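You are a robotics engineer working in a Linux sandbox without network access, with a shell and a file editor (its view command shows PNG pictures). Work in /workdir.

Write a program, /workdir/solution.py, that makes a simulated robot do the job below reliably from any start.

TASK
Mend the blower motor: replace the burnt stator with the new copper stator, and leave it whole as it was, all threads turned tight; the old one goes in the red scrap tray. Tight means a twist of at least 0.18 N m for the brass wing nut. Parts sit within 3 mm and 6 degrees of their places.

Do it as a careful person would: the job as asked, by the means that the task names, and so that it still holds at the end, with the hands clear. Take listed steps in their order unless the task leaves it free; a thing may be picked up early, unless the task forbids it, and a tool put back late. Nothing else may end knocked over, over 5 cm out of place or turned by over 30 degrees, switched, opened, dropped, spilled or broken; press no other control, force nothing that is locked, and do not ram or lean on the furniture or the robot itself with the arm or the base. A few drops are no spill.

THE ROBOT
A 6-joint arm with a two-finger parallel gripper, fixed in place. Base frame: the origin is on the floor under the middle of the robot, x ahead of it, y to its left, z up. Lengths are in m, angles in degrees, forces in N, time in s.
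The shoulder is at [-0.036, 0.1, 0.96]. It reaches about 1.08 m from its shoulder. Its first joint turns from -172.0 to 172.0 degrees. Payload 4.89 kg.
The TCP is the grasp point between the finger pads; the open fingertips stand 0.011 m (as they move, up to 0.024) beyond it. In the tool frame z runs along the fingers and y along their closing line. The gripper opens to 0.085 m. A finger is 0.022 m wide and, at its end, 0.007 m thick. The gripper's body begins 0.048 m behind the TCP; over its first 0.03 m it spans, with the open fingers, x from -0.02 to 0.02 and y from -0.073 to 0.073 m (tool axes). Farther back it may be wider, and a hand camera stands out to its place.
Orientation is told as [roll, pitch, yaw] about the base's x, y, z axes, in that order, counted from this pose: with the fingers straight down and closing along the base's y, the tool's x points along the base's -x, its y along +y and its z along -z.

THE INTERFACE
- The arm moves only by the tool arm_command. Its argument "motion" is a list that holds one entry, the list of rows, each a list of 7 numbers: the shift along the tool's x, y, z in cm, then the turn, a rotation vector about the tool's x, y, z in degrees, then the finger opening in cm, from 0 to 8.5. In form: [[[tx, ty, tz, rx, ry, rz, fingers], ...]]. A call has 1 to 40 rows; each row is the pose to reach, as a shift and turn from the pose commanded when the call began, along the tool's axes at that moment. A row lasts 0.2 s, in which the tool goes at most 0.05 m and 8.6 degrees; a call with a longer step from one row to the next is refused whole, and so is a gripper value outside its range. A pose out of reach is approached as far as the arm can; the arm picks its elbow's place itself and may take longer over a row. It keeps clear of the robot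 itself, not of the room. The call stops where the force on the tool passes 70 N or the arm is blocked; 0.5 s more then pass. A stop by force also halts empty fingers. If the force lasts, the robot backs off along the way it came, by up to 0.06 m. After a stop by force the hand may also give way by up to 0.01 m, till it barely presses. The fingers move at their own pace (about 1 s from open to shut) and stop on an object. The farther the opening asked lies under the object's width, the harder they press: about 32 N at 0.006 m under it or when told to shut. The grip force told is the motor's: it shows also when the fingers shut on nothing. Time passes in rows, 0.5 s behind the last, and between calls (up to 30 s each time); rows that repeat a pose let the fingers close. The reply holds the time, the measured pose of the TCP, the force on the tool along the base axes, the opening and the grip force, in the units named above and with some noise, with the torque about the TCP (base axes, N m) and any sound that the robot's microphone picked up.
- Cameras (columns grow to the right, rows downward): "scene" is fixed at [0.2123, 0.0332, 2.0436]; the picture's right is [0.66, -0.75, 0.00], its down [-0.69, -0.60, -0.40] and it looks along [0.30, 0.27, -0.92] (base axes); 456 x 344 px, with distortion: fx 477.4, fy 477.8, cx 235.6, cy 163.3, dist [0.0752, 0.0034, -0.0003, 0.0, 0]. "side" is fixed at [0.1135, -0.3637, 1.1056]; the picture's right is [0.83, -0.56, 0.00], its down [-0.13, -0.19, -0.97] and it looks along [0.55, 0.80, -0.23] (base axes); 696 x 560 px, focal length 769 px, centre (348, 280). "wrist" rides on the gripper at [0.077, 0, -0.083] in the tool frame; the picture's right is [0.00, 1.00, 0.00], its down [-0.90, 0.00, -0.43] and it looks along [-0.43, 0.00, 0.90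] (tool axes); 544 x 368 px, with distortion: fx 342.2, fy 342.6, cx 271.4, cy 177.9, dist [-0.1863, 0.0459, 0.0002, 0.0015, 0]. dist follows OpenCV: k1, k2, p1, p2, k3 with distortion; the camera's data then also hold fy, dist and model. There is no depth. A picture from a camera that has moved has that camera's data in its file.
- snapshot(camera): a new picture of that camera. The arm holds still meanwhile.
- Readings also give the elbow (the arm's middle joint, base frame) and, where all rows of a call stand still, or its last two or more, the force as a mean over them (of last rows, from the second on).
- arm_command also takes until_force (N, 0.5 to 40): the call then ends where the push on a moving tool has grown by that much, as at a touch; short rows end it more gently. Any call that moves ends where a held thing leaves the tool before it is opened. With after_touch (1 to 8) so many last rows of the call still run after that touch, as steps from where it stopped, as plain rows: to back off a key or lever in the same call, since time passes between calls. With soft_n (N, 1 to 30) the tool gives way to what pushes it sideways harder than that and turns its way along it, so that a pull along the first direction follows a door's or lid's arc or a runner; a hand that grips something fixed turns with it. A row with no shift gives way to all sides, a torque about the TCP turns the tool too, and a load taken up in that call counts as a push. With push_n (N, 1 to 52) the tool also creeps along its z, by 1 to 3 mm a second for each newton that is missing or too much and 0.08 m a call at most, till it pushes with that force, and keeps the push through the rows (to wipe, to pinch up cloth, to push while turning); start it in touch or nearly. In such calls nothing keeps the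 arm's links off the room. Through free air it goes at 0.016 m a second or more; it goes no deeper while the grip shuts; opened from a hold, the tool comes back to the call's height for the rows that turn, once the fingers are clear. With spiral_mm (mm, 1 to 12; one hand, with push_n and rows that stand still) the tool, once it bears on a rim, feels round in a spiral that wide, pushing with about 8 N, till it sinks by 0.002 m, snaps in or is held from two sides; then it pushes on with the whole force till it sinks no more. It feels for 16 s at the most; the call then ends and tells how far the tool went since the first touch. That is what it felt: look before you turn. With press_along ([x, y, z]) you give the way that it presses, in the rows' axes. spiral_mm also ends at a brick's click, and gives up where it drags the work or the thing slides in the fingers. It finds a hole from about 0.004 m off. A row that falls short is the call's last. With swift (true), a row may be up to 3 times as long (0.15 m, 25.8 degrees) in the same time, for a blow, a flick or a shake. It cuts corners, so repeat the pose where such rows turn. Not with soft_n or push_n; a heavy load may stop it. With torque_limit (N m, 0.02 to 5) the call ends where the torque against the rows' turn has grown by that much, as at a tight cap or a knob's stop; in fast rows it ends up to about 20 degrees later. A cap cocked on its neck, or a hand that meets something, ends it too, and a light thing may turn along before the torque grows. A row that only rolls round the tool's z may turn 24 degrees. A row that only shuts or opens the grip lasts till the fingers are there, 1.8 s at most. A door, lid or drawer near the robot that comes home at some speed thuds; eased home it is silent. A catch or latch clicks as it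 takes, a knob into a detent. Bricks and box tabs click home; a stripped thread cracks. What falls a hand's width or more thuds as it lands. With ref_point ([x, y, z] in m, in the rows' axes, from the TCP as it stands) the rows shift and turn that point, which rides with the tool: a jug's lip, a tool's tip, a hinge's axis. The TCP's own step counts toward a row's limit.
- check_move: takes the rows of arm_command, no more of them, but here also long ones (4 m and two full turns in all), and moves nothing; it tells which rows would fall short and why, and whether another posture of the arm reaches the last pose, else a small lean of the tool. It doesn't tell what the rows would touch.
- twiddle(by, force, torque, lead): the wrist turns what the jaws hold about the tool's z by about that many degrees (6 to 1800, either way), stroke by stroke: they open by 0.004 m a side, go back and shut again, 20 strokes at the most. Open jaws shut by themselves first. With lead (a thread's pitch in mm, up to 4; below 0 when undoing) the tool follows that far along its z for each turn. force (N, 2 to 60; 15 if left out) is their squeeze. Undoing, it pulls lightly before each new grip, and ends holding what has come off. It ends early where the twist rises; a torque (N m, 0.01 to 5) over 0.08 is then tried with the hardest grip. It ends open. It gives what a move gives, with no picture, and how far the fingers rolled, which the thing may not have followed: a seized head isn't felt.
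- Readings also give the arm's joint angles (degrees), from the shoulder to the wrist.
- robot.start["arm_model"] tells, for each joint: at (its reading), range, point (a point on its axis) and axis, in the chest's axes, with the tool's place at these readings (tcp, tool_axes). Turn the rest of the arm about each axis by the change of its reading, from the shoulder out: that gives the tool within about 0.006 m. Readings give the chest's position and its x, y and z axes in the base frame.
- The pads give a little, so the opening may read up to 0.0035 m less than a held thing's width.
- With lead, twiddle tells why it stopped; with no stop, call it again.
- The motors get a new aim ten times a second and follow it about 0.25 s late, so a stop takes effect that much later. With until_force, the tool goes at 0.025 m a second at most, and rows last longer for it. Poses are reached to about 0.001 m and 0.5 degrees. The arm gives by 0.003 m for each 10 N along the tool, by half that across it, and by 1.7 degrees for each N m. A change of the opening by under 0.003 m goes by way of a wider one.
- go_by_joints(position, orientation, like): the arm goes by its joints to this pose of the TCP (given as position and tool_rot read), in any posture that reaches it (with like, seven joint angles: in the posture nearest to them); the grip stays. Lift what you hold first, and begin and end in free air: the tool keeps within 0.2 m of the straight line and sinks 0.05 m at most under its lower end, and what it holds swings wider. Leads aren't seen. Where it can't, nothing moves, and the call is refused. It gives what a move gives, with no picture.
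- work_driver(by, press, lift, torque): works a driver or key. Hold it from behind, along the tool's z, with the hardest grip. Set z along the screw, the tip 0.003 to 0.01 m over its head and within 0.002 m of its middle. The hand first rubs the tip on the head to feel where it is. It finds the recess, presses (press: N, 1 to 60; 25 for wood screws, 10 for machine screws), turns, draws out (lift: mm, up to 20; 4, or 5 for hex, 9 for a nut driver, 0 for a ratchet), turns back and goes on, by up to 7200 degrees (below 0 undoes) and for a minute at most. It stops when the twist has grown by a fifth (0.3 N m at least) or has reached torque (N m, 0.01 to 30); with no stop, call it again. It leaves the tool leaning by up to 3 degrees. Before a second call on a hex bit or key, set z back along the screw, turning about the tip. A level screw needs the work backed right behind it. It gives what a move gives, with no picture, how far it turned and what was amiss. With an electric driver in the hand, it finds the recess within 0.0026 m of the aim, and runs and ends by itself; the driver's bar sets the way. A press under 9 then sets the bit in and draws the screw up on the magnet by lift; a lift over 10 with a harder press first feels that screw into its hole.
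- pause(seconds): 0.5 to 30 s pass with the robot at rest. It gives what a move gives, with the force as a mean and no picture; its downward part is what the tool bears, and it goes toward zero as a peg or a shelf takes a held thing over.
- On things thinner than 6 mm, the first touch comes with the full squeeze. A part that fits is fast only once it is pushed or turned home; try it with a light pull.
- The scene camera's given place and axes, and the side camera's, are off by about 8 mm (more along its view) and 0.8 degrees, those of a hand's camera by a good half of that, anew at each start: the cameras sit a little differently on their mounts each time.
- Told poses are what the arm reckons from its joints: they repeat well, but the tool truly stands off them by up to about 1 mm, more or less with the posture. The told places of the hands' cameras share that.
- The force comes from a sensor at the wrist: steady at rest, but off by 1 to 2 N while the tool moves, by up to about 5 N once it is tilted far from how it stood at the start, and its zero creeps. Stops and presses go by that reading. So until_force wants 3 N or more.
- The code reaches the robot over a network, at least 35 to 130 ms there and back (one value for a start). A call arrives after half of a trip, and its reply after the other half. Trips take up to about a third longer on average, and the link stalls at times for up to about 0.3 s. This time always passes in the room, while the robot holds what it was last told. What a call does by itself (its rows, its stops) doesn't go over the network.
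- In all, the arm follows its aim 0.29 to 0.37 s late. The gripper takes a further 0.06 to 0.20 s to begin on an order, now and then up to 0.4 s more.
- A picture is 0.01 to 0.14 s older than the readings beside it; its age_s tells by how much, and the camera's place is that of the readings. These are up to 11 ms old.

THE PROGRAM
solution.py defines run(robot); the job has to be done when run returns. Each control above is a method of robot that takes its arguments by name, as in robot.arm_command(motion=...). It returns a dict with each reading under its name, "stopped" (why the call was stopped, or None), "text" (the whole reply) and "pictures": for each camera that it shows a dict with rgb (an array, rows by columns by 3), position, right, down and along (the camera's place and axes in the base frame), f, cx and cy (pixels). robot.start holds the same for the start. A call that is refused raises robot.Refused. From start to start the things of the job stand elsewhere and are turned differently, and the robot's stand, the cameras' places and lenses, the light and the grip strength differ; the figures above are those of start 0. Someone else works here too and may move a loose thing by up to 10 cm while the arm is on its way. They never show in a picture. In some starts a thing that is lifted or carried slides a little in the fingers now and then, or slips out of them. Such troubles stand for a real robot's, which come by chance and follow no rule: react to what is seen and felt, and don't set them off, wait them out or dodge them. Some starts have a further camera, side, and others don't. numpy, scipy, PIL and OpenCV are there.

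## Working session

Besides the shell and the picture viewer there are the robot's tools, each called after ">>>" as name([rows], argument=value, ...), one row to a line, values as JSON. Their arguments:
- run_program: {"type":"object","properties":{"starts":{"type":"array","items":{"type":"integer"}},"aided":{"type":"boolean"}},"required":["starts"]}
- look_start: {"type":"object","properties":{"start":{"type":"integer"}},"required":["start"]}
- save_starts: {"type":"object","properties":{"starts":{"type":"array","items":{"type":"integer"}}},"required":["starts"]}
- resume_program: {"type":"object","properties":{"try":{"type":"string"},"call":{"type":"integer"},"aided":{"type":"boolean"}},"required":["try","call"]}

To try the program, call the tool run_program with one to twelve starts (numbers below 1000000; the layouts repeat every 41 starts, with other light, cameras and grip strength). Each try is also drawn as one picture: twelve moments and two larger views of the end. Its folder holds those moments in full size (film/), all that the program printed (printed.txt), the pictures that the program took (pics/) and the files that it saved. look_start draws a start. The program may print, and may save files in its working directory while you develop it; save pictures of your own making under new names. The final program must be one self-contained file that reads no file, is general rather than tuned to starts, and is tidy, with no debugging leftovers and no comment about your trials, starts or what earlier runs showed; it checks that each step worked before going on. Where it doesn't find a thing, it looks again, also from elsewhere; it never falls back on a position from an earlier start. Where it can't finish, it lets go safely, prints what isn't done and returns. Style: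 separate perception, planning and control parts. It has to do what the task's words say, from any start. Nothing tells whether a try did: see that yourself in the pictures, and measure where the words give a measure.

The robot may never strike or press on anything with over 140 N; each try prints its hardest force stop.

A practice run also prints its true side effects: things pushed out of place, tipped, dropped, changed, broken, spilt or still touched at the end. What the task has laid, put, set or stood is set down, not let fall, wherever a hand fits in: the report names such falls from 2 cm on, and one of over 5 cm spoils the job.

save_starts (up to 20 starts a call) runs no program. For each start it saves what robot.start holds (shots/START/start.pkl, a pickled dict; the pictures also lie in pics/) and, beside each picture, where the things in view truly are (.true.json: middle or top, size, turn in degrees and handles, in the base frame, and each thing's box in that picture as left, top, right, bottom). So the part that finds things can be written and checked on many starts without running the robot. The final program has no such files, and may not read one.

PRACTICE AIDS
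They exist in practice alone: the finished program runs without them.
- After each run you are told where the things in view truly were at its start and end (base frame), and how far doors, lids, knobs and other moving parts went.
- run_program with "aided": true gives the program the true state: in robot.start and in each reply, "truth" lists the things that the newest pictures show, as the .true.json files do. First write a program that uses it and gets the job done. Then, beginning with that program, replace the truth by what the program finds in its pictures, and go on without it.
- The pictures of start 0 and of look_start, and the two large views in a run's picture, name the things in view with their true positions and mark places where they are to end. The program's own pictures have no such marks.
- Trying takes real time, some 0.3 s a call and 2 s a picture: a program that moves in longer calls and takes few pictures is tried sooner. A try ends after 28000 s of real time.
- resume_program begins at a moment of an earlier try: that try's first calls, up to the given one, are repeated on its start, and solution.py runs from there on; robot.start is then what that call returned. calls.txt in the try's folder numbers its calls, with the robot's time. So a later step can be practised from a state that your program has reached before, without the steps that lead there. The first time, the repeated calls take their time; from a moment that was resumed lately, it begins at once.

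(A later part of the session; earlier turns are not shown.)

View /workdir/runs/050_start212/film.png

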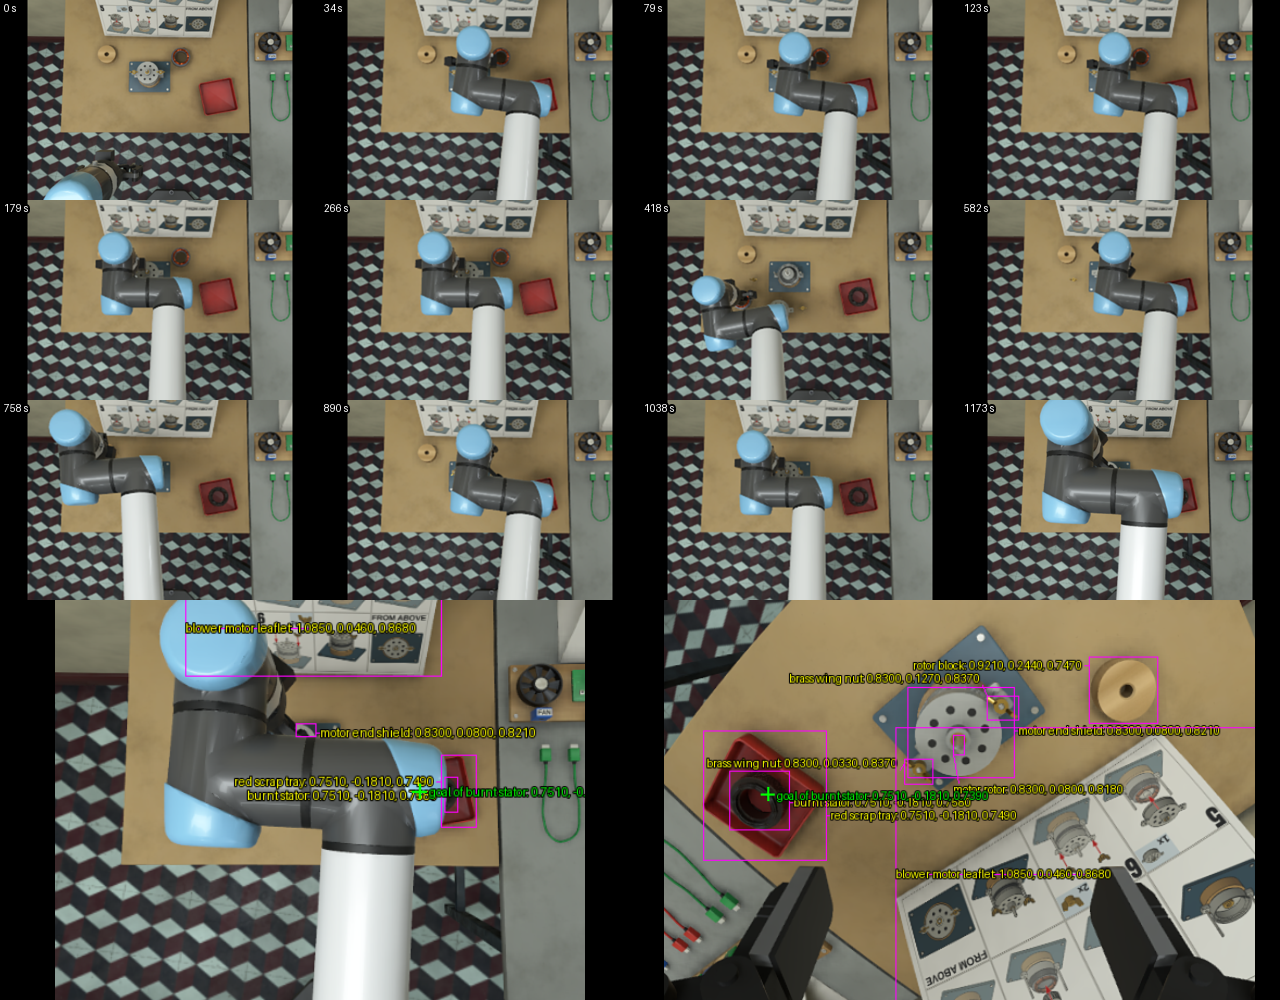

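```bash
cd /workdir && cat runs/050_start212/printed.txt; cat src/p5_job.py
```

```text
fit the new stator: the part slipped out of the fingers; starting the step again
screw the left nut on: the left nut is not where it was; starting the step again
screw the left nut on: the fingers met something on the way to the left nut; starting the step again
screw the left nut on: the fingers met something on the way to the left nut; starting the step again
screw the left nut on: the part slipped out of the fingers; starting the step again
screw the left nut on: the part slipped out of the fingers; starting the step again
Done: the new stator is in, both nuts are tight and the old stator is in the tray.


# ======================================================================================
# The job
# ======================================================================================

class Repair:
    """The steps of the repair; each of them can be started afresh after an upset."""

    ATTEMPTS = 12

    def __init__(self, robot):
        self.arm = Arm(robot)
        self.lookout = Lookout(self.arm)
        self.handler = Handler(self.arm, self.lookout)
        self.turners = {}
        self.height_felt = False

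    @property
    def place(self):
        return self.lookout.place

    def steps(self):
        return [("find the motor, the tray and the new stator", self.lookout.survey),
                *((f"take the {name} off", partial(self.take_nut_off, name)) for name in NUTS),
                ("take the end shield off", self.take_shield_off),
                ("put the old stator in the tray", self.scrap_old_stator),
                ("fit the new stator", self.fit_new_stator),
                ("fit the end shield", self.fit_shield),
                *((f"screw the {name} on", partial(self.fit_nut, name)) for name in NUTS),
                ("tighten the nuts", self.tighten_nuts),
                ("check the finished work", self.inspect)]

    def persist(self, title, step):
        for attempt in range(self.ATTEMPTS):
            try:
                if attempt:
                    self.handler.recover()
                return step()
            except Upset as upset:
                print(f"{title}: {upset}; starting the step again")
                self.turners.clear()
        raise Stuck("the same step goes wrong again and again")

    def locate_if_loose(self, name):
        if name not in self.place.seated:
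            self.lookout.locate(name)

    def reach_nut(self, name):
        """Puts the fingers astride the wings of a nut that was seen on its stud."""
        pose, stud = self.place.bodies[name].pose, self.place.seat(name).p
        turner = self.turners[name] = NutTurner(self.arm, stud, pose.yaw, pose.p[2] - stud[2])
        self.lookout.go(turner.clear(), turner.STRADDLE)
        turner.find_hub(0.006 if self.height_felt else 0.018)
        return turner

    def take_nut_off(self, name):
        place, handler = self.place, self.handler
        self.lookout.locate(name)
        if not place.is_on_stud(name):
            return handler.put_aside(name)
        turner = self.reach_nut(name)
        if not self.height_felt:
            self.height_felt = True
            self.lookout.calibrate(place.level + turner.rise)
            turner.stud, turner.rise = place.seat(name).p, 0.0
        turner.undo()
        handler.take(name, WING_GRASPS[0])
        handler.lift()
        handler.park()

    def take_shield_off(self):
        self.locate_if_loose("end shield")
        self.handler.put_aside("end shield")

    def scrap_old_stator(self):
        place, handler, lookout, name = self.place, self.handler, self.lookout, "old stator"
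        lookout.locate("tray")
        self.locate_if_loose(name)
        if place.is_in_tray(name) and not place.fitting_grasp(name):
            return
        handler.fetch(name)
        floor = place.bodies["tray"].pose.raised(TRAY_FLOOR)
        hand = place.placing(handler.load, [floor.turned(yaw * Z) for yaw in range(0, 360, 15)],
                             handler.grasp.opening)
        if hand is None:
            raise Upset("the hand has no room in the tray")
        handler.carry(hand.raised(TRAVEL_HEIGHT))
        lookout.confirm("tray", handler.part)
        if not handler.set_down(hand):
            raise Upset("something is in the way in the tray")
        lookout.locate(name)
        if not place.is_in_tray(name):
            raise Upset("the old stator is not in the tray")

    def lower_over_shaft(self, seat, over):
        """Lowers the held part along the shaft, feeling its way, to a height over its seat."""
        arm, handler = self.arm, self.handler
        above = seat.raised(self.place.level + SHAFT_TOP + OVER_POSTS - seat.p[2])
        handler.carry(above @ handler.load.pose.inverse)
        handler.look_at_load()
        arm.move(above @ handler.load.pose.inverse, within=EXACT)
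        height = (seat @ handler.load.pose.inverse).p[2] + over
        for _ in range(4):
            arm.feel(arm.aim.raised(height - arm.aim.p[2]), force=4, pace=0.0025)
            if arm.pose.p[2] < height + 0.002 or arm.feel_round(0.003, 8) < 0.0015:
                break
        if arm.pose.p[2] > height + 0.008:
            raise Upset("the part does not go down to its seat")
        handler.let_go()

    def check_seat(self, name, top, opening):
        if abs(self.handler.press_home(name, top, opening)) > 0.0018:
            raise Upset(f"the {name} does not sit right")
        self.place.note_seated(name)

    def square_coils(self, name):
        """Turns the fitted stator until its coils lie as those of the old one did."""
        for allowed in (2.5, 2.5, 4, 6):
            angle = self.lookout.coil_angle(name)
            if abs(angle) < allowed:
                return
            self.handler.turn_by_coils(name, -angle)
            self.place.note_seated(name)
        raise Upset("the stator's coils do not come to lie right")

    def fit_new_stator(self):
        """The palm would meet the shaft, so the stator slides the last bit down the rotor."""
        place, handler, name, over = self.place, self.handler, "new stator", CORE_DEPTH - 0.001
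        self.lookout.locate(name)
        handler.fetch(name)
        seats = [place.seat(name).raised(over + 0.002).turned(yaw * Z) for yaw in range(0, 360, 45)]
        hand = place.placing(handler.load, seats, WIDEST)
        if hand is None:
            raise Upset("the hand has no room at the motor")
        self.lower_over_shaft((hand @ handler.load.pose).raised(-over - 0.002), over)
        self.check_seat(name, STATOR_HEIGHT, 0.048)
        self.square_coils(name)

    def fit_shield(self):
        place, handler, name = self.place, self.handler, "end shield"
        self.lookout.locate(name)
        handler.fetch(name)
        seat = place.seat(name)
        if not self.arm.kinematics.reaches(seat @ handler.load.pose.inverse):
            seat = seat.turned(180 * Z)
        self.lower_over_shaft(seat, -0.001)
        self.check_seat(name, SHIELD_FACE, 0.045)

    def start_nut(self, name):
        """Lowers the held nut onto its stud, down to where the thread begins."""
        arm, handler, stud = self.arm, self.handler, self.place.seat(name).p
        turner = NutTurner(arm, stud, arm.kinematics.swivel(stud) + 60, THREAD_LENGTH)
        handler.carry(turner.hand(lift=0.02))
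        handler.look_at_load()
        held = (turner.hand() @ handler.load.pose).p
        goal = turner.hand().shifted(stud + THREAD_LENGTH * Z - held)
        arm.move(arm.kinematics.within_reach(goal.raised(0.011), 0), within=EXACT)
        arm.feel(goal.raised(-0.002), force=3, pace=0.0012)
        for _ in range(2):
            if arm.pose.p[2] > goal.p[2] + 0.003:
                arm.feel_round(0.004, 6)
        if arm.pose.p[2] > goal.p[2] + 0.0055:
            raise Upset("the nut does not go onto its stud")
        self.place.note(name, handler.part.pose)
        handler.name = handler.load = None
        arm.open(turner.STRADDLE)
        turner.find_hub()
        if abs(turner.rise - THREAD_LENGTH) > 0.002:
            raise Upset("the nut does not sit on the thread")
        turner.rise = THREAD_LENGTH
        self.turners[name] = turner
        return turner

    def fit_nut(self, name):
        self.lookout.locate(name)
        if self.place.is_on_stud(name):
            turner = self.reach_nut(name)
        else:
            self.handler.fetch(name)
            turner = self.start_nut(name)
        turner.run_down()
        turner.withdraw()
        self.place.note_seated(name)

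    def return_to_nut(self, name):
        if name not in self.turners:
            self.lookout.locate(name)
            return self.reach_nut(name)
        turner = self.turners[name]
        self.lookout.go(turner.clear(), 0.02)
        self.arm.move(turner.hand(lift=0.01), within=EXACT)
        if self.arm.feel(turner.hand(), pace=0.003):
            raise Upset("the fingers met the nut")
        return turner

    def tighten_nuts(self):
        """By turns and a little at a time, so that the shield stays level."""
        tight_in_a_row = 0
        for name in list(NUTS) * 12:
            turner = self.return_to_nut(name)
            tight_in_a_row = tight_in_a_row + 1 if turner.tighten(60) else 0
            turner.withdraw()
            if tight_in_a_row > len(NUTS):
                return
        raise Stuck("the nuts do not get tight")

    def inspect(self):
        place, lookout = self.place, self.lookout
        for name in ("tray", "old stator"):
            lookout.locate(name)
        if not place.is_in_tray("old stator"):
            self.scrap_old_stator()
        lookout.locate("end shield")
        shield, seat = place.bodies["end shield"].pose, place.seat("end shield")
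        if np.linalg.norm(shield.p - seat.p) > 0.003 or shield.tilt > 4:
            raise Stuck("the end shield is not in its place")

    def stand_clear(self):
        """Puts down what the hand holds and raises it."""
        arm = self.arm
        try:
            self.handler.recover()
        except (Stuck, Upset):
            if arm.held_width:
                arm.feel(arm.aim.raised(-0.2), force=3, pace=0.005)
                arm.open(arm.width + 0.012)
        arm.feel(arm.kinematics.within_reach(arm.aim.raised(0.08)), force=20, pace=0.005)


def run(robot):
    repair = Repair(robot)
    steps = repair.steps()
    try:
        while steps:
            repair.persist(*steps[0])
            steps.pop(0)
        print("Done: the new stator is in, both nuts are tight and the old stator is in the tray.")
    except Exception as trouble:  # whatever it is, the hand must still let go safely
        print(f"Stopping: {trouble}. Not done: {'; '.join(title for title, _ in steps)}.")
    with suppress(Upset):
        repair.stand_clear()
```

```bash
cd /workdir && cat src/p4_control.py
```

```text
# ======================================================================================
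# Control: moving, feeling, gripping and turning
# ======================================================================================

EXACT = 0.0006


class Stuck(Exception):
    """The job cannot go on."""


class Upset(Exception):
    """Something went otherwise than planned; the step starts afresh with a look."""


class Arm:
    """Keeps track of the commanded pose, which the rows of each call are counted from."""

    SQUEEZE = 0.006

    def __init__(self, robot):
        self.robot = robot
        self.kinematics = Kinematics(robot.start)
        self.reply = robot.start
        self.aim = self.pose
        self.opening = min(self.width, WIDEST)
        self.held_width = None

    @property
    def pose(self):
        return read_pose(self.reply)

    @property
    def width(self):
        return self.reply["width"]

    def send(self, rows, **limits):
        """Runs (pose, opening) rows. Returns why they stopped early, if they did."""
        for first in range(0, len(rows), 40):
            batch, origin = rows[first:first + 40], self.aim
            steps = [(origin.inverse @ pose, 100 * opening) for pose, opening in batch]
            motion = [np.r_[100 * step.p, turn_vector(step.R), fingers] for step, fingers in steps]
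            try:
                self.reply = self.robot.arm_command(motion=[np.round(motion, 5).tolist()], **limits)
            except self.robot.Refused as refusal:
                raise Upset(f"a move was refused ({refusal})") from refusal
            self.aim, self.opening = batch[-1]
            short = np.linalg.norm(self.pose.p - self.aim.p) > 0.012
            stopped = self.reply["stopped"] or (short and "the arm fell short")
            if stopped or "push_n" in limits:
                self.aim = self.pose
            if self.held_width and self.width < self.held_width - min(0.003, self.held_width / 2):
                self.held_width = None
                raise Upset("the part slipped out of the fingers")
            if stopped:
                return stopped
        return None

    def move(self, *goals, opening=None, pace=0.04, settle=1, within=0.002):
        """Goes through free air by way of the given poses, and makes up for what it misses by."""
        opening = self.opening if opening is None else opening
        for _ in range(3):
            poses = [self.aim]
            for goal in goals:
                poses += self.kinematics.path(poses[-1], goal, pace)
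            poses += poses[-1:] * settle
            if self.send([(pose, opening) for pose in poses[1:]]):
                raise Upset("the arm was stopped on its way")
            pose, goals = self.pose, goals[-1:]
            if angle_between(pose, self.aim) > 1 or abs(pose.p[2] - self.aim.p[2]) > 0.004:
                self.aim = pose
            elif apart(pose.p, self.aim.p) > within:
                self.aim = self.aim.shifted((pose.p - self.aim.p) * (1, 1, 0))
            else:
                return

    def feel(self, goal, force=4.0, pace=0.004):
        """Goes straight to a pose unless something is met. Returns whether it met something."""
        start = self.aim
        poses = self.kinematics.path(start, goal, pace)
        if not self.send([(pose, self.opening) for pose in poses], until_force=force):
            return False
        way, gone = unit(goal.p - start.p), self.pose.p - start.p
        if np.linalg.norm(np.cross(gone, way)) < 0.002 and angle_between(start, goal) < 1:
            self.aim = Pose(start.p + way * (gone @ way), goal.R)
        return True

    def feel_round(self, radius, push):
        """Pushes along the fingers and feels round for a hole. Returns how far the hand sank."""
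        start = self.pose
        self.send([(self.aim, self.opening)] * 3, push_n=push, spiral_mm=1000 * radius)
        return start.local(self.pose.p)[2]

    def twist(self):
        """The mean torque about the vertical at rest."""
        values = []
        for _ in range(3):
            self.send([(self.aim, self.opening)])
            values.append(self.reply["torque"][2])
        return float(np.mean(values))

    def open(self, opening):
        self.held_width = None
        self.send([(self.aim, min(opening, WIDEST))])

    def grip(self, width, tolerance):
        """Closes on a thing of the given width. Returns whether it is held."""
        self.open(max(0.0, width - tolerance - self.SQUEEZE))
        if abs(self.width - width) <= tolerance and self.reply["finger_force"] > 8:
            self.held_width = self.width
        return self.held_width is not None

    def look(self, mount):
        hand = Body(hand_shape(round(max(self.width, 0.0), 3)), self.pose)
        return View(self.robot.snapshot(camera="wrist")["pictures"]["wrist"], mount, hand)

    def look_from_above(self):
        return View(self.robot.snapshot(camera="scene")["pictures"]["scene"])


class Lookout:
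    """Takes the hand camera where it is needed and keeps the map of the workplace true."""

    BENCH_HEIGHTS = (0.74, 0.6, 0.88)
    CALIBRATION_VIEWS = ((0, 0, 0.06), (90, 0, 0), (90, 25, 0),  # yaw, pitch and aim to the side
                         (0, 0, -0.06), (-90, 25, 0), (-90, 0, 0))

    def __init__(self, arm):
        self.arm, self.kinematics = arm, arm.kinematics
        self.mount = np.zeros(6)
        self.place = None
        self.sightings, self.overviews = [], []

    def look(self):
        return self.arm.look(self.mount)

    def go(self, goal, opening=None, load=None):
        """Moves to a pose by a way that is clear of everything known."""
        start, width = self.arm.aim, max(self.arm.width, 0.0)
        way = self.place.route(start, goal, (width,) if opening is None else (width, opening), load)
        self.arm.move(*(way or self.place.way_over_the_top(start, goal)), opening=opening)

    def look_at(self, target, distance, yaw=0.0):
        self.go(self.place.viewpoint(target, distance, yaw), WIDEST)
        return self.look()

    def places_to_search(self):
        """Where the motor may be: as the scene camera suggests, and then all round."""
        for bearing in (None, 0, 40, -40, 80, -80):
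            if bearing is not None:
                middle = np.r_[self.kinematics.base[:2], self.BENCH_HEIGHTS[0]]
                yield middle + 0.75 * towards(bearing)
            view = self.arm.look_from_above()
            for height in self.BENCH_HEIGHTS:
                for hint in motor_hints(view, height):
                    if 0.4 < apart(hint, self.kinematics.base) < 1.0:
                        yield hint
                        break

    def survey(self):
        """Finds the motor and views it from several sides, which also calibrates the camera."""
        for hint in self.places_to_search():
            goal = self.kinematics.viewpoint(hint + 0.03 * Z, 0.45)
            goal = goal.raised(max(0.0, self.BENCH_HEIGHTS[0] + 0.32 - goal.p[2]))
            way = self.kinematics.way_round(self.arm.aim, self.kinematics.within_reach(goal))
            self.arm.move(*way, opening=WIDEST)
            view = self.look()
            found = [find_motor(view, near) for near in [hint, *motor_hints(view, hint[2])]]
            motor = next((pose for pose in found if pose is not None), None)
            if motor is not None:
                break
        else:
            raise Stuck("the motor cannot be found")
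        self.place = Workplace(self.kinematics, motor)
        self.sightings, self.overviews = [(view, motor)], [view]
        aside = np.cross(Z, self.kinematics.outward(motor.p))
        for yaw, pitch, side in self.CALIBRATION_VIEWS:
            target = motor.p + 0.075 * Z + side * aside
            self.arm.move(self.kinematics.viewpoint(target, 0.21 + pitch / 800, yaw, pitch))
            view = self.look()
            seen = find_motor(view, motor.p)
            if seen is not None:
                self.sightings.append((view, seen))
        if len(self.sightings) < 4:
            raise Stuck("the motor cannot be seen clearly")
        self.calibrate()
        self.overviews.append(self.look_at(self.place.motor @ (0.1, -0.1, 0), 0.42))
        for view in self.overviews:
            self.place.note_bare_bench(view)
        for name in ("tray", "new stator"):
            seen = find(self.overviews[-1], KINDS[name], self.place, self.place.others())
            if seen and seen[0].fits(KINDS[name]):
                self.place.note(name, seen[0].pose)
            else:
                self.locate(name)

    def calibrate(self, height=None):
        motor, self.mount = calibrate(self.sightings, height)
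        self.place.note_motor(motor)

    def examine(self, name):
        """Looks at a noted thing from two sides; notes it exactly, or forgets it if it is gone."""
        place, kind, views = self.place, KINDS[name], []
        for hand in sorted(place.close_views(name), key=lambda hand: apart(hand.p, self.arm.aim.p)):
            self.go(hand, WIDEST)
            views.append(self.look())
        noted = place.bodies[name]
        place.forget(name)
        seen = identify(views, kind, noted.middle, place.others(), place.level, [noted.pose])
        if np.linalg.norm(seen.pose @ kind.shape.middle - noted.middle) > 0.4 * kind.shape.radius:
            seen = identify(views, kind, seen.pose @ kind.shape.middle, place.others(), place.level)
        if seen.fits(kind) and place.admits(Body(kind.shape, seen.pose)):
            if kind is NEW_STATOR:
                seen.pose = squared_to_coils(views, seen.pose, place.others())
            place.note(name, seen.pose)
            if name != "tray":
                place.note_pushed_leaflet(name)
        return name in place.bodies

    def locate(self, name):
        """Finds a thing, where it was last seen or else anywhere on the bench."""
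        place = self.place
        if name in place.bodies and self.examine(name):
            return
        for target, distance, yaw in list(place.search_views(name)):
            view = self.look_at(target, distance, yaw)
            for seen in find(view, KINDS[name], place, place.others())[:2]:
                place.note(name, seen.pose)
                if self.examine(name):
                    return
        raise Stuck(f"the {name} cannot be found")

    def coil_angle(self, name):
        """By how much the fitted stator's coils are turned from where the old ones lay."""
        seat = self.place.seat(name)
        views = [self.look_at(seat @ (STATOR_HEIGHT * Z), 0.17, yaw) for yaw in (-90, 0, 90)]
        return wrap(squared_to_coils(views, seat, self.place.others(name)).yaw - seat.yaw)

    def confirm(self, name, held=None):
        """Looks whether a thing is still where it was noted, and notes it more exactly."""
        view, kind, body = self.look(), KINDS[name], self.place.bodies[name]
        others = self.place.others(name) + ([held] if held else [])
        seen = judge([view], kind, body.pose, others, slack(0.001, 0, 0, 2 * bool(kind.period)))
        if seen.edges < 0.33 and has_moved(view, kind, body, others):
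            self.place.forget(name)
            raise Upset(f"the {name} is not where it was")
        self.place.note(name, seen.pose)


class Handler:
    """Picks parts up, carries them and sets them down."""

    def __init__(self, arm, lookout):
        self.arm, self.lookout, self.kinematics = arm, lookout, arm.kinematics
        self.name = self.load = self.grasp = None

    @property
    def place(self):
        return self.lookout.place

    @property
    def part(self):
        """The held part, in the base frame."""
        return Body(self.load.shape, self.arm.pose @ self.load.pose)

    def take(self, name, grasp):
        """Closes the fingers, which stand round a part, and takes it off the map."""
        self.place.seated.discard(name)
        if not self.arm.grip(grasp.width, min(grasp.tolerance, 0.7 * grasp.width)):
            self.arm.open(grasp.opening)
            raise Upset(f"the fingers missed the {name}")
        self.name, self.grasp = name, grasp
        self.load = Body(KINDS[name].shape, grasp.hand.inverse)
        self.place.forget(name)

    def take_hold(self, name, grasp):
        """Takes hold of a located part, looking again on the way in."""
        arm, place = self.arm, self.place
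        loose = name not in place.seated

        def hand():
            return place.bodies[name].pose @ grasp.hand

        place.tried.append(hand())
        self.lookout.go(place.hover(hand(), place.bodies[name]), grasp.opening)
        if loose:
            self.lookout.confirm(name)
            arm.move(place.hover(hand(), place.bodies[name]), settle=0)
        if arm.feel(hand(), pace=0.005) and np.linalg.norm(arm.aim.p - hand().p) > 0.003:
            place.seated.discard(name)
            raise Upset(f"the fingers met something on the way to the {name}")
        if loose:
            self.lookout.confirm(name)
        arm.move(hand(), within=EXACT)
        self.take(name, grasp)

    def lift(self):
        """Draws the part off a post, or back along the fingers until it is clear of the bench."""
        part, place, hand = self.part, self.place, self.arm.aim
        if place.posts_at(part):
            goal = hand.raised(max(0.004, max(place.posts_at(part)) + OVER_POSTS - part.bottom))
        else:
            goal = hand.backed(max(0.02, place.level + TRAVEL_HEIGHT - part.bottom) / -hand.axis[2])
        if self.arm.feel(self.kinematics.within_reach(goal, 0), force=20, pace=0.005):
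            self.arm.feel(hand, force=30)
            self.let_go()
            raise Upset("the part is caught")

    def look_at_load(self):
        """Measures how the part sits in the fingers."""
        view, hand, kind = self.lookout.look(), self.arm.pose, KINDS[self.name]
        errors = np.array([0.001, 0.0002, 0.0012, 0, 1.5, 1.5 * (kind is END_SHIELD)])
        seen = judge([view], kind, self.part.pose, self.place.others(), errors, axes=hand.R)
        if kind is NEW_STATOR:
            seen.pose = squared_to_coils([view], seen.pose, self.place.others())
        self.load = Body(self.load.shape, hand.inverse @ seen.pose)

    def carry(self, hand):
        """Takes the part to a pose; it rises over the flat bench before it crosses."""
        aim, goal = self.arm.aim, self.kinematics.within_reach(hand, 0)
        rise = goal.p[2] - aim.p[2]
        if rise > 0.01:
            self.lookout.go(self.kinematics.within_reach(aim.raised(rise)), load=self.load)
        self.lookout.go(goal, load=self.load)

    def let_go(self):
        """Opens the fingers and draws them back."""
        part, arm = self.part, self.arm
        self.place.note(self.name, part.pose)
        self.name = self.load = None
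        arm.open(self.grasp.opening)
        arm.move(self.kinematics.within_reach(self.place.hover(arm.aim, part), 0), pace=0.015)

    def set_down(self, hand):
        """Lowers the part from over a place until it stands there. Returns whether it does."""
        if not self.arm.feel(hand.raised(0.006), force=3, pace=0.005):
            self.arm.feel(hand.raised(-0.003), force=3, pace=0.0012)
        if self.arm.aim.p[2] > hand.p[2] + 0.006:
            self.arm.move(hand.raised(TRAVEL_HEIGHT), pace=0.015)
            return False
        self.let_go()
        return True

    def park(self):
        """Stands the part on a free spot of the bench."""
        for _ in range(4):
            hand = self.place.parking_place(self.load, self.grasp, self.arm.aim)
            if hand is None:
                break
            spot = hand @ self.load.middle
            self.carry(hand.raised(TRAVEL_HEIGHT))
            if self.set_down(hand):
                return
            self.place.bare &= apart(self.place.grid, spot) > 0.05
        raise Stuck(f"there is no free spot for the {self.name}")

    def pick_anyhow(self, name):
        """Picks a located part up. Returns whether the grasp is one to fit it with."""
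        fitting = self.place.fitting_grasp(name)
        grasp = fitting or self.place.moving_grasp(name)
        if grasp is None:
            self.place.seated.discard(name)
            raise Upset(f"there is no way to grasp the {name}")
        self.take_hold(name, grasp)
        self.lift()
        return grasp is fitting

    def fetch(self, name):
        """Takes a located part in a fitting grasp, first moving it to a better spot if need be."""
        for _ in range(5):
            if self.pick_anyhow(name):
                return
            self.park()
            self.lookout.locate(name)
        raise Upset(f"the {name} does not come to stand upright")

    def put_aside(self, name):
        """Takes a located part to a free spot, unless it is out of the way already."""
        if not self.place.is_out_of_the_way(name):
            self.pick_anyhow(name)
            self.park()

    def turn_by_coils(self, name, angle):
        """Turns a stator where it sits."""
        grasp = self.place.choose_grasp(name, COIL_GRASPS)
        if grasp is None:
            raise Upset(f"there is no way to grasp the {name}")
        self.take_hold(name, grasp)
        self.arm.move(self.arm.aim.turned(angle * Z), settle=2)
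        self.let_go()

    def press_home(self, name, top, opening):
        """Presses a fitted part down with the fingertips. Returns its height over its seat."""
        arm, yaw = self.arm, lean_and_yaw(self.arm.aim)[1]
        hand = tips_at(self.place.seat(name) @ (top * Z), yaw, opening)
        arm.move(hand.raised(0.015), opening=opening, pace=0.015)
        arm.feel(hand.raised(-0.006), force=12, pace=0.0015)
        height = arm.pose.p[2] - hand.p[2]
        arm.move(hand.raised(0.06), pace=0.015)
        return height

    def recover(self):
        """After an upset: frees the hand and draws it back."""
        arm = self.arm
        if self.name and not arm.held_width:
            self.place.note(self.name, self.part.pose)
            self.place.forget(self.name)
            self.name = self.load = None
        if self.name:
            self.lift()
            self.park()
        else:
            arm.open(max(arm.opening, min(arm.width + 0.008, WIDEST), 0.016))
            arm.feel(self.kinematics.within_reach(arm.aim.backed(0.05), 0), force=20, pace=0.005)


class NutTurner:
    """Turns a wing nut on its stud in half turns, letting go for the way back."""

    OPEN = 0.036
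    STRADDLE = 0.009
    OVER_STUD = STUD_TOP - NUT_SEAT - 0.0004
    NEARLY_SEATED = 0.0002
    ROW_TURN = 22.5
    TIGHT = 0.32

    def __init__(self, arm, stud, wings, rise):
        """`wings` is the direction of the nut's wings and `rise` its height over its seat."""
        self.arm, self.stud, self.rise = arm, np.array(stud, float), rise
        top = tips_at(self.stud + (NUT_HUB + THREAD_LENGTH + 0.004) * Z, 0, 0)
        self.lean = arm.kinematics.lean_to_reach(top)
        self.ahead = arm.kinematics.swivel(self.stud)
        self.yaw = self.ahead + wrap(wings - self.ahead, 180)

    def hand(self, lift=0.0):
        """The hand's pose on the wings: over the hub, and never so low as to pinch the stud."""
        height = max(self.rise + NUT_HUB + 0.001, self.OVER_STUD) + lift
        return tips_at(self.stud + height * Z, self.yaw, WING_THICKNESS, self.lean)

    def clear(self):
        return self.arm.kinematics.within_reach(self.hand(lift=0.04))

    def sweep(self, by, opening):
        """Rows that turn the hand; with shut fingers, it follows the thread."""
        count = math.ceil(abs(by) / self.ROW_TURN - 1e-6)
        rows = []
        for _ in range(count):
            self.yaw += by / count
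            self.rise += 0 if opening else THREAD_PITCH * by / count / 360
            rows.append((self.hand(), opening))
        return rows

    def room(self, direction):
        """How far the hand may turn in one stroke."""
        return min(180.0, ROLL_LIMIT - direction * (self.yaw - self.ahead))

    def stroke(self, rows, **limits):
        """Runs rows that end with the fingers on the wings. Returns whether a limit ended them."""
        stopped = self.arm.send(rows, **limits)
        if not 0.0005 < self.arm.width < 2 * WING_THICKNESS or (stopped and not limits):
            raise Upset("the fingers lost the nut's wings")
        return bool(stopped)

    def grip(self, direction, room):
        """Shuts the fingers on the wings, half a turn back if the stroke needs that room."""
        rows = []
        if self.room(direction) < room:
            rows = [(self.hand(), self.OPEN)] + self.sweep(-180 * direction, self.OPEN)
            rows.append((self.hand(), self.OPEN))
        self.stroke(rows + [(self.hand(), 0.0)] * 2)

    def find_hub(self, doubt=0.006):
        """Lowers the fingers astride the wings onto the hub, which tells the nut's height."""
        above = self.hand(lift=doubt)
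        self.arm.move(above, opening=self.STRADDLE, pace=0.01, settle=4, within=EXACT)
        if not self.arm.feel(self.hand(lift=-doubt - 0.0015), force=3, pace=0.0012):
            raise Upset("the nut is not on its stud")
        self.rise = (self.arm.pose @ (fingertip(WING_THICKNESS) * Z))[2] - NUT_HUB - self.stud[2]
        self.arm.move(self.hand())

    def is_held_down(self):
        """Pulls at the gripped nut to see whether the thread holds it."""
        before = self.arm.pose.p[2]
        self.arm.feel(self.hand(lift=0.0055), force=8, pace=0.002)
        held = self.arm.pose.p[2] < before + 0.0025
        if held:
            self.arm.move(self.hand())
        return held

    def undo(self):
        """Unscrews the nut and ends holding it."""
        for _ in range(22):
            self.grip(1, 145)
            if self.rise > THREAD_LENGTH - 0.0006 and not self.is_held_down():
                return
            self.stroke(self.sweep(self.room(1), 0) + [(self.hand(), 0.0)])
            self.rise = min(self.rise, THREAD_LENGTH)
        raise Upset("the nut does not come off")

    def run_down(self):
        """Screws the nut down until it is nearly on its seat, or meets resistance."""
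        checked = False
        while self.rise > self.NEARLY_SEATED + 1e-6:
            stroke = min(180.0, (self.rise - self.NEARLY_SEATED) / THREAD_PITCH * 360)
            self.grip(-1, min(stroke, 145))
            rows = self.sweep(-min(stroke, self.room(-1)), 0)
            if self.stroke(rows + rows[-1:], torque_limit=0.22):
                self.yaw = self.ahead + wrap(lean_and_yaw(self.arm.pose)[1] - self.ahead)
                break
            if not checked and self.rise < THREAD_LENGTH - 0.001:
                checked = True
                if not self.is_held_down():
                    self.arm.feel(self.hand(), force=3, pace=0.0012)
                    raise Upset("the nut has not taken the thread")

    def nudge(self, by):
        """Turns by a small step. Returns the twist that the nut then bears."""
        self.stroke(self.sweep(by, 0))
        return self.arm.reply["torque"][2]

    def tighten(self, most):
        """Turns on in small steps, by `most` at the most. Returns whether the nut is tight."""
        zero = self.arm.twist()
        self.grip(-1, most)
        start, twist = self.yaw, 0.0
        while twist < self.TIGHT and start - self.yaw < most:
            twist = self.nudge(-1.5) - zero
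        tight = twist >= self.TIGHT
        for _ in range(5):
            if twist > 0.1:
                twist = self.nudge(1.5) - zero
        return tight

    def withdraw(self):
        self.arm.open(0.02)
        self.arm.move(self.clear())
```

```bash
cd /workdir && ls runs/050_start212 | head; ls runs/050_start212/pics | wc -l; ls runs/050_start212/pics | grep png | tail -50 | tr '\n' ' '; echo; head -5 runs/050_start212/calls.txt | cut -c1-250; wc -l runs/050_start212/calls.txt
```

```text
calls.txt
film
film.png
pics
printed.txt
solution.py
162
213_wrist.png 216_wrist.png 219_wrist.png 225_wrist.png 235_wrist.png 237_wrist.png 239_wrist.png 242_wrist.png 244_wrist.png 246_wrist.png 249_wrist.png 257_wrist.png 269_wrist.png 271_wrist.png 274_wrist.png 277_wrist.png 283_wrist.png 322_wrist.png 324_wrist.png 326_wrist.png 331_wrist.png 333_wrist.png 335_wrist.png 337_wrist.png 343_wrist.png 346_wrist.png 348_wrist.png 354_wrist.png 356_wrist.png 358_wrist.png 361_wrist.png 371_wrist.png 373_wrist.png 375_wrist.png 377_wrist.png 380_wrist.png 389_wrist.png 391_wrist.png 393_wrist.png 395_wrist.png 398_wrist.png 404_wrist.png 443_wrist.png 445_wrist.png 699_wrist.png 701_wrist.png 703_wrist.png 706_wrist.png 708_wrist.png 710_wrist.png 
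1 0.1 s snapshot
2 2.4 s arm_command
3 2.4 s snapshot
4 5.0 s arm_command
5 5.0 s snapshot
657 runs/050_start212/calls.txt
```

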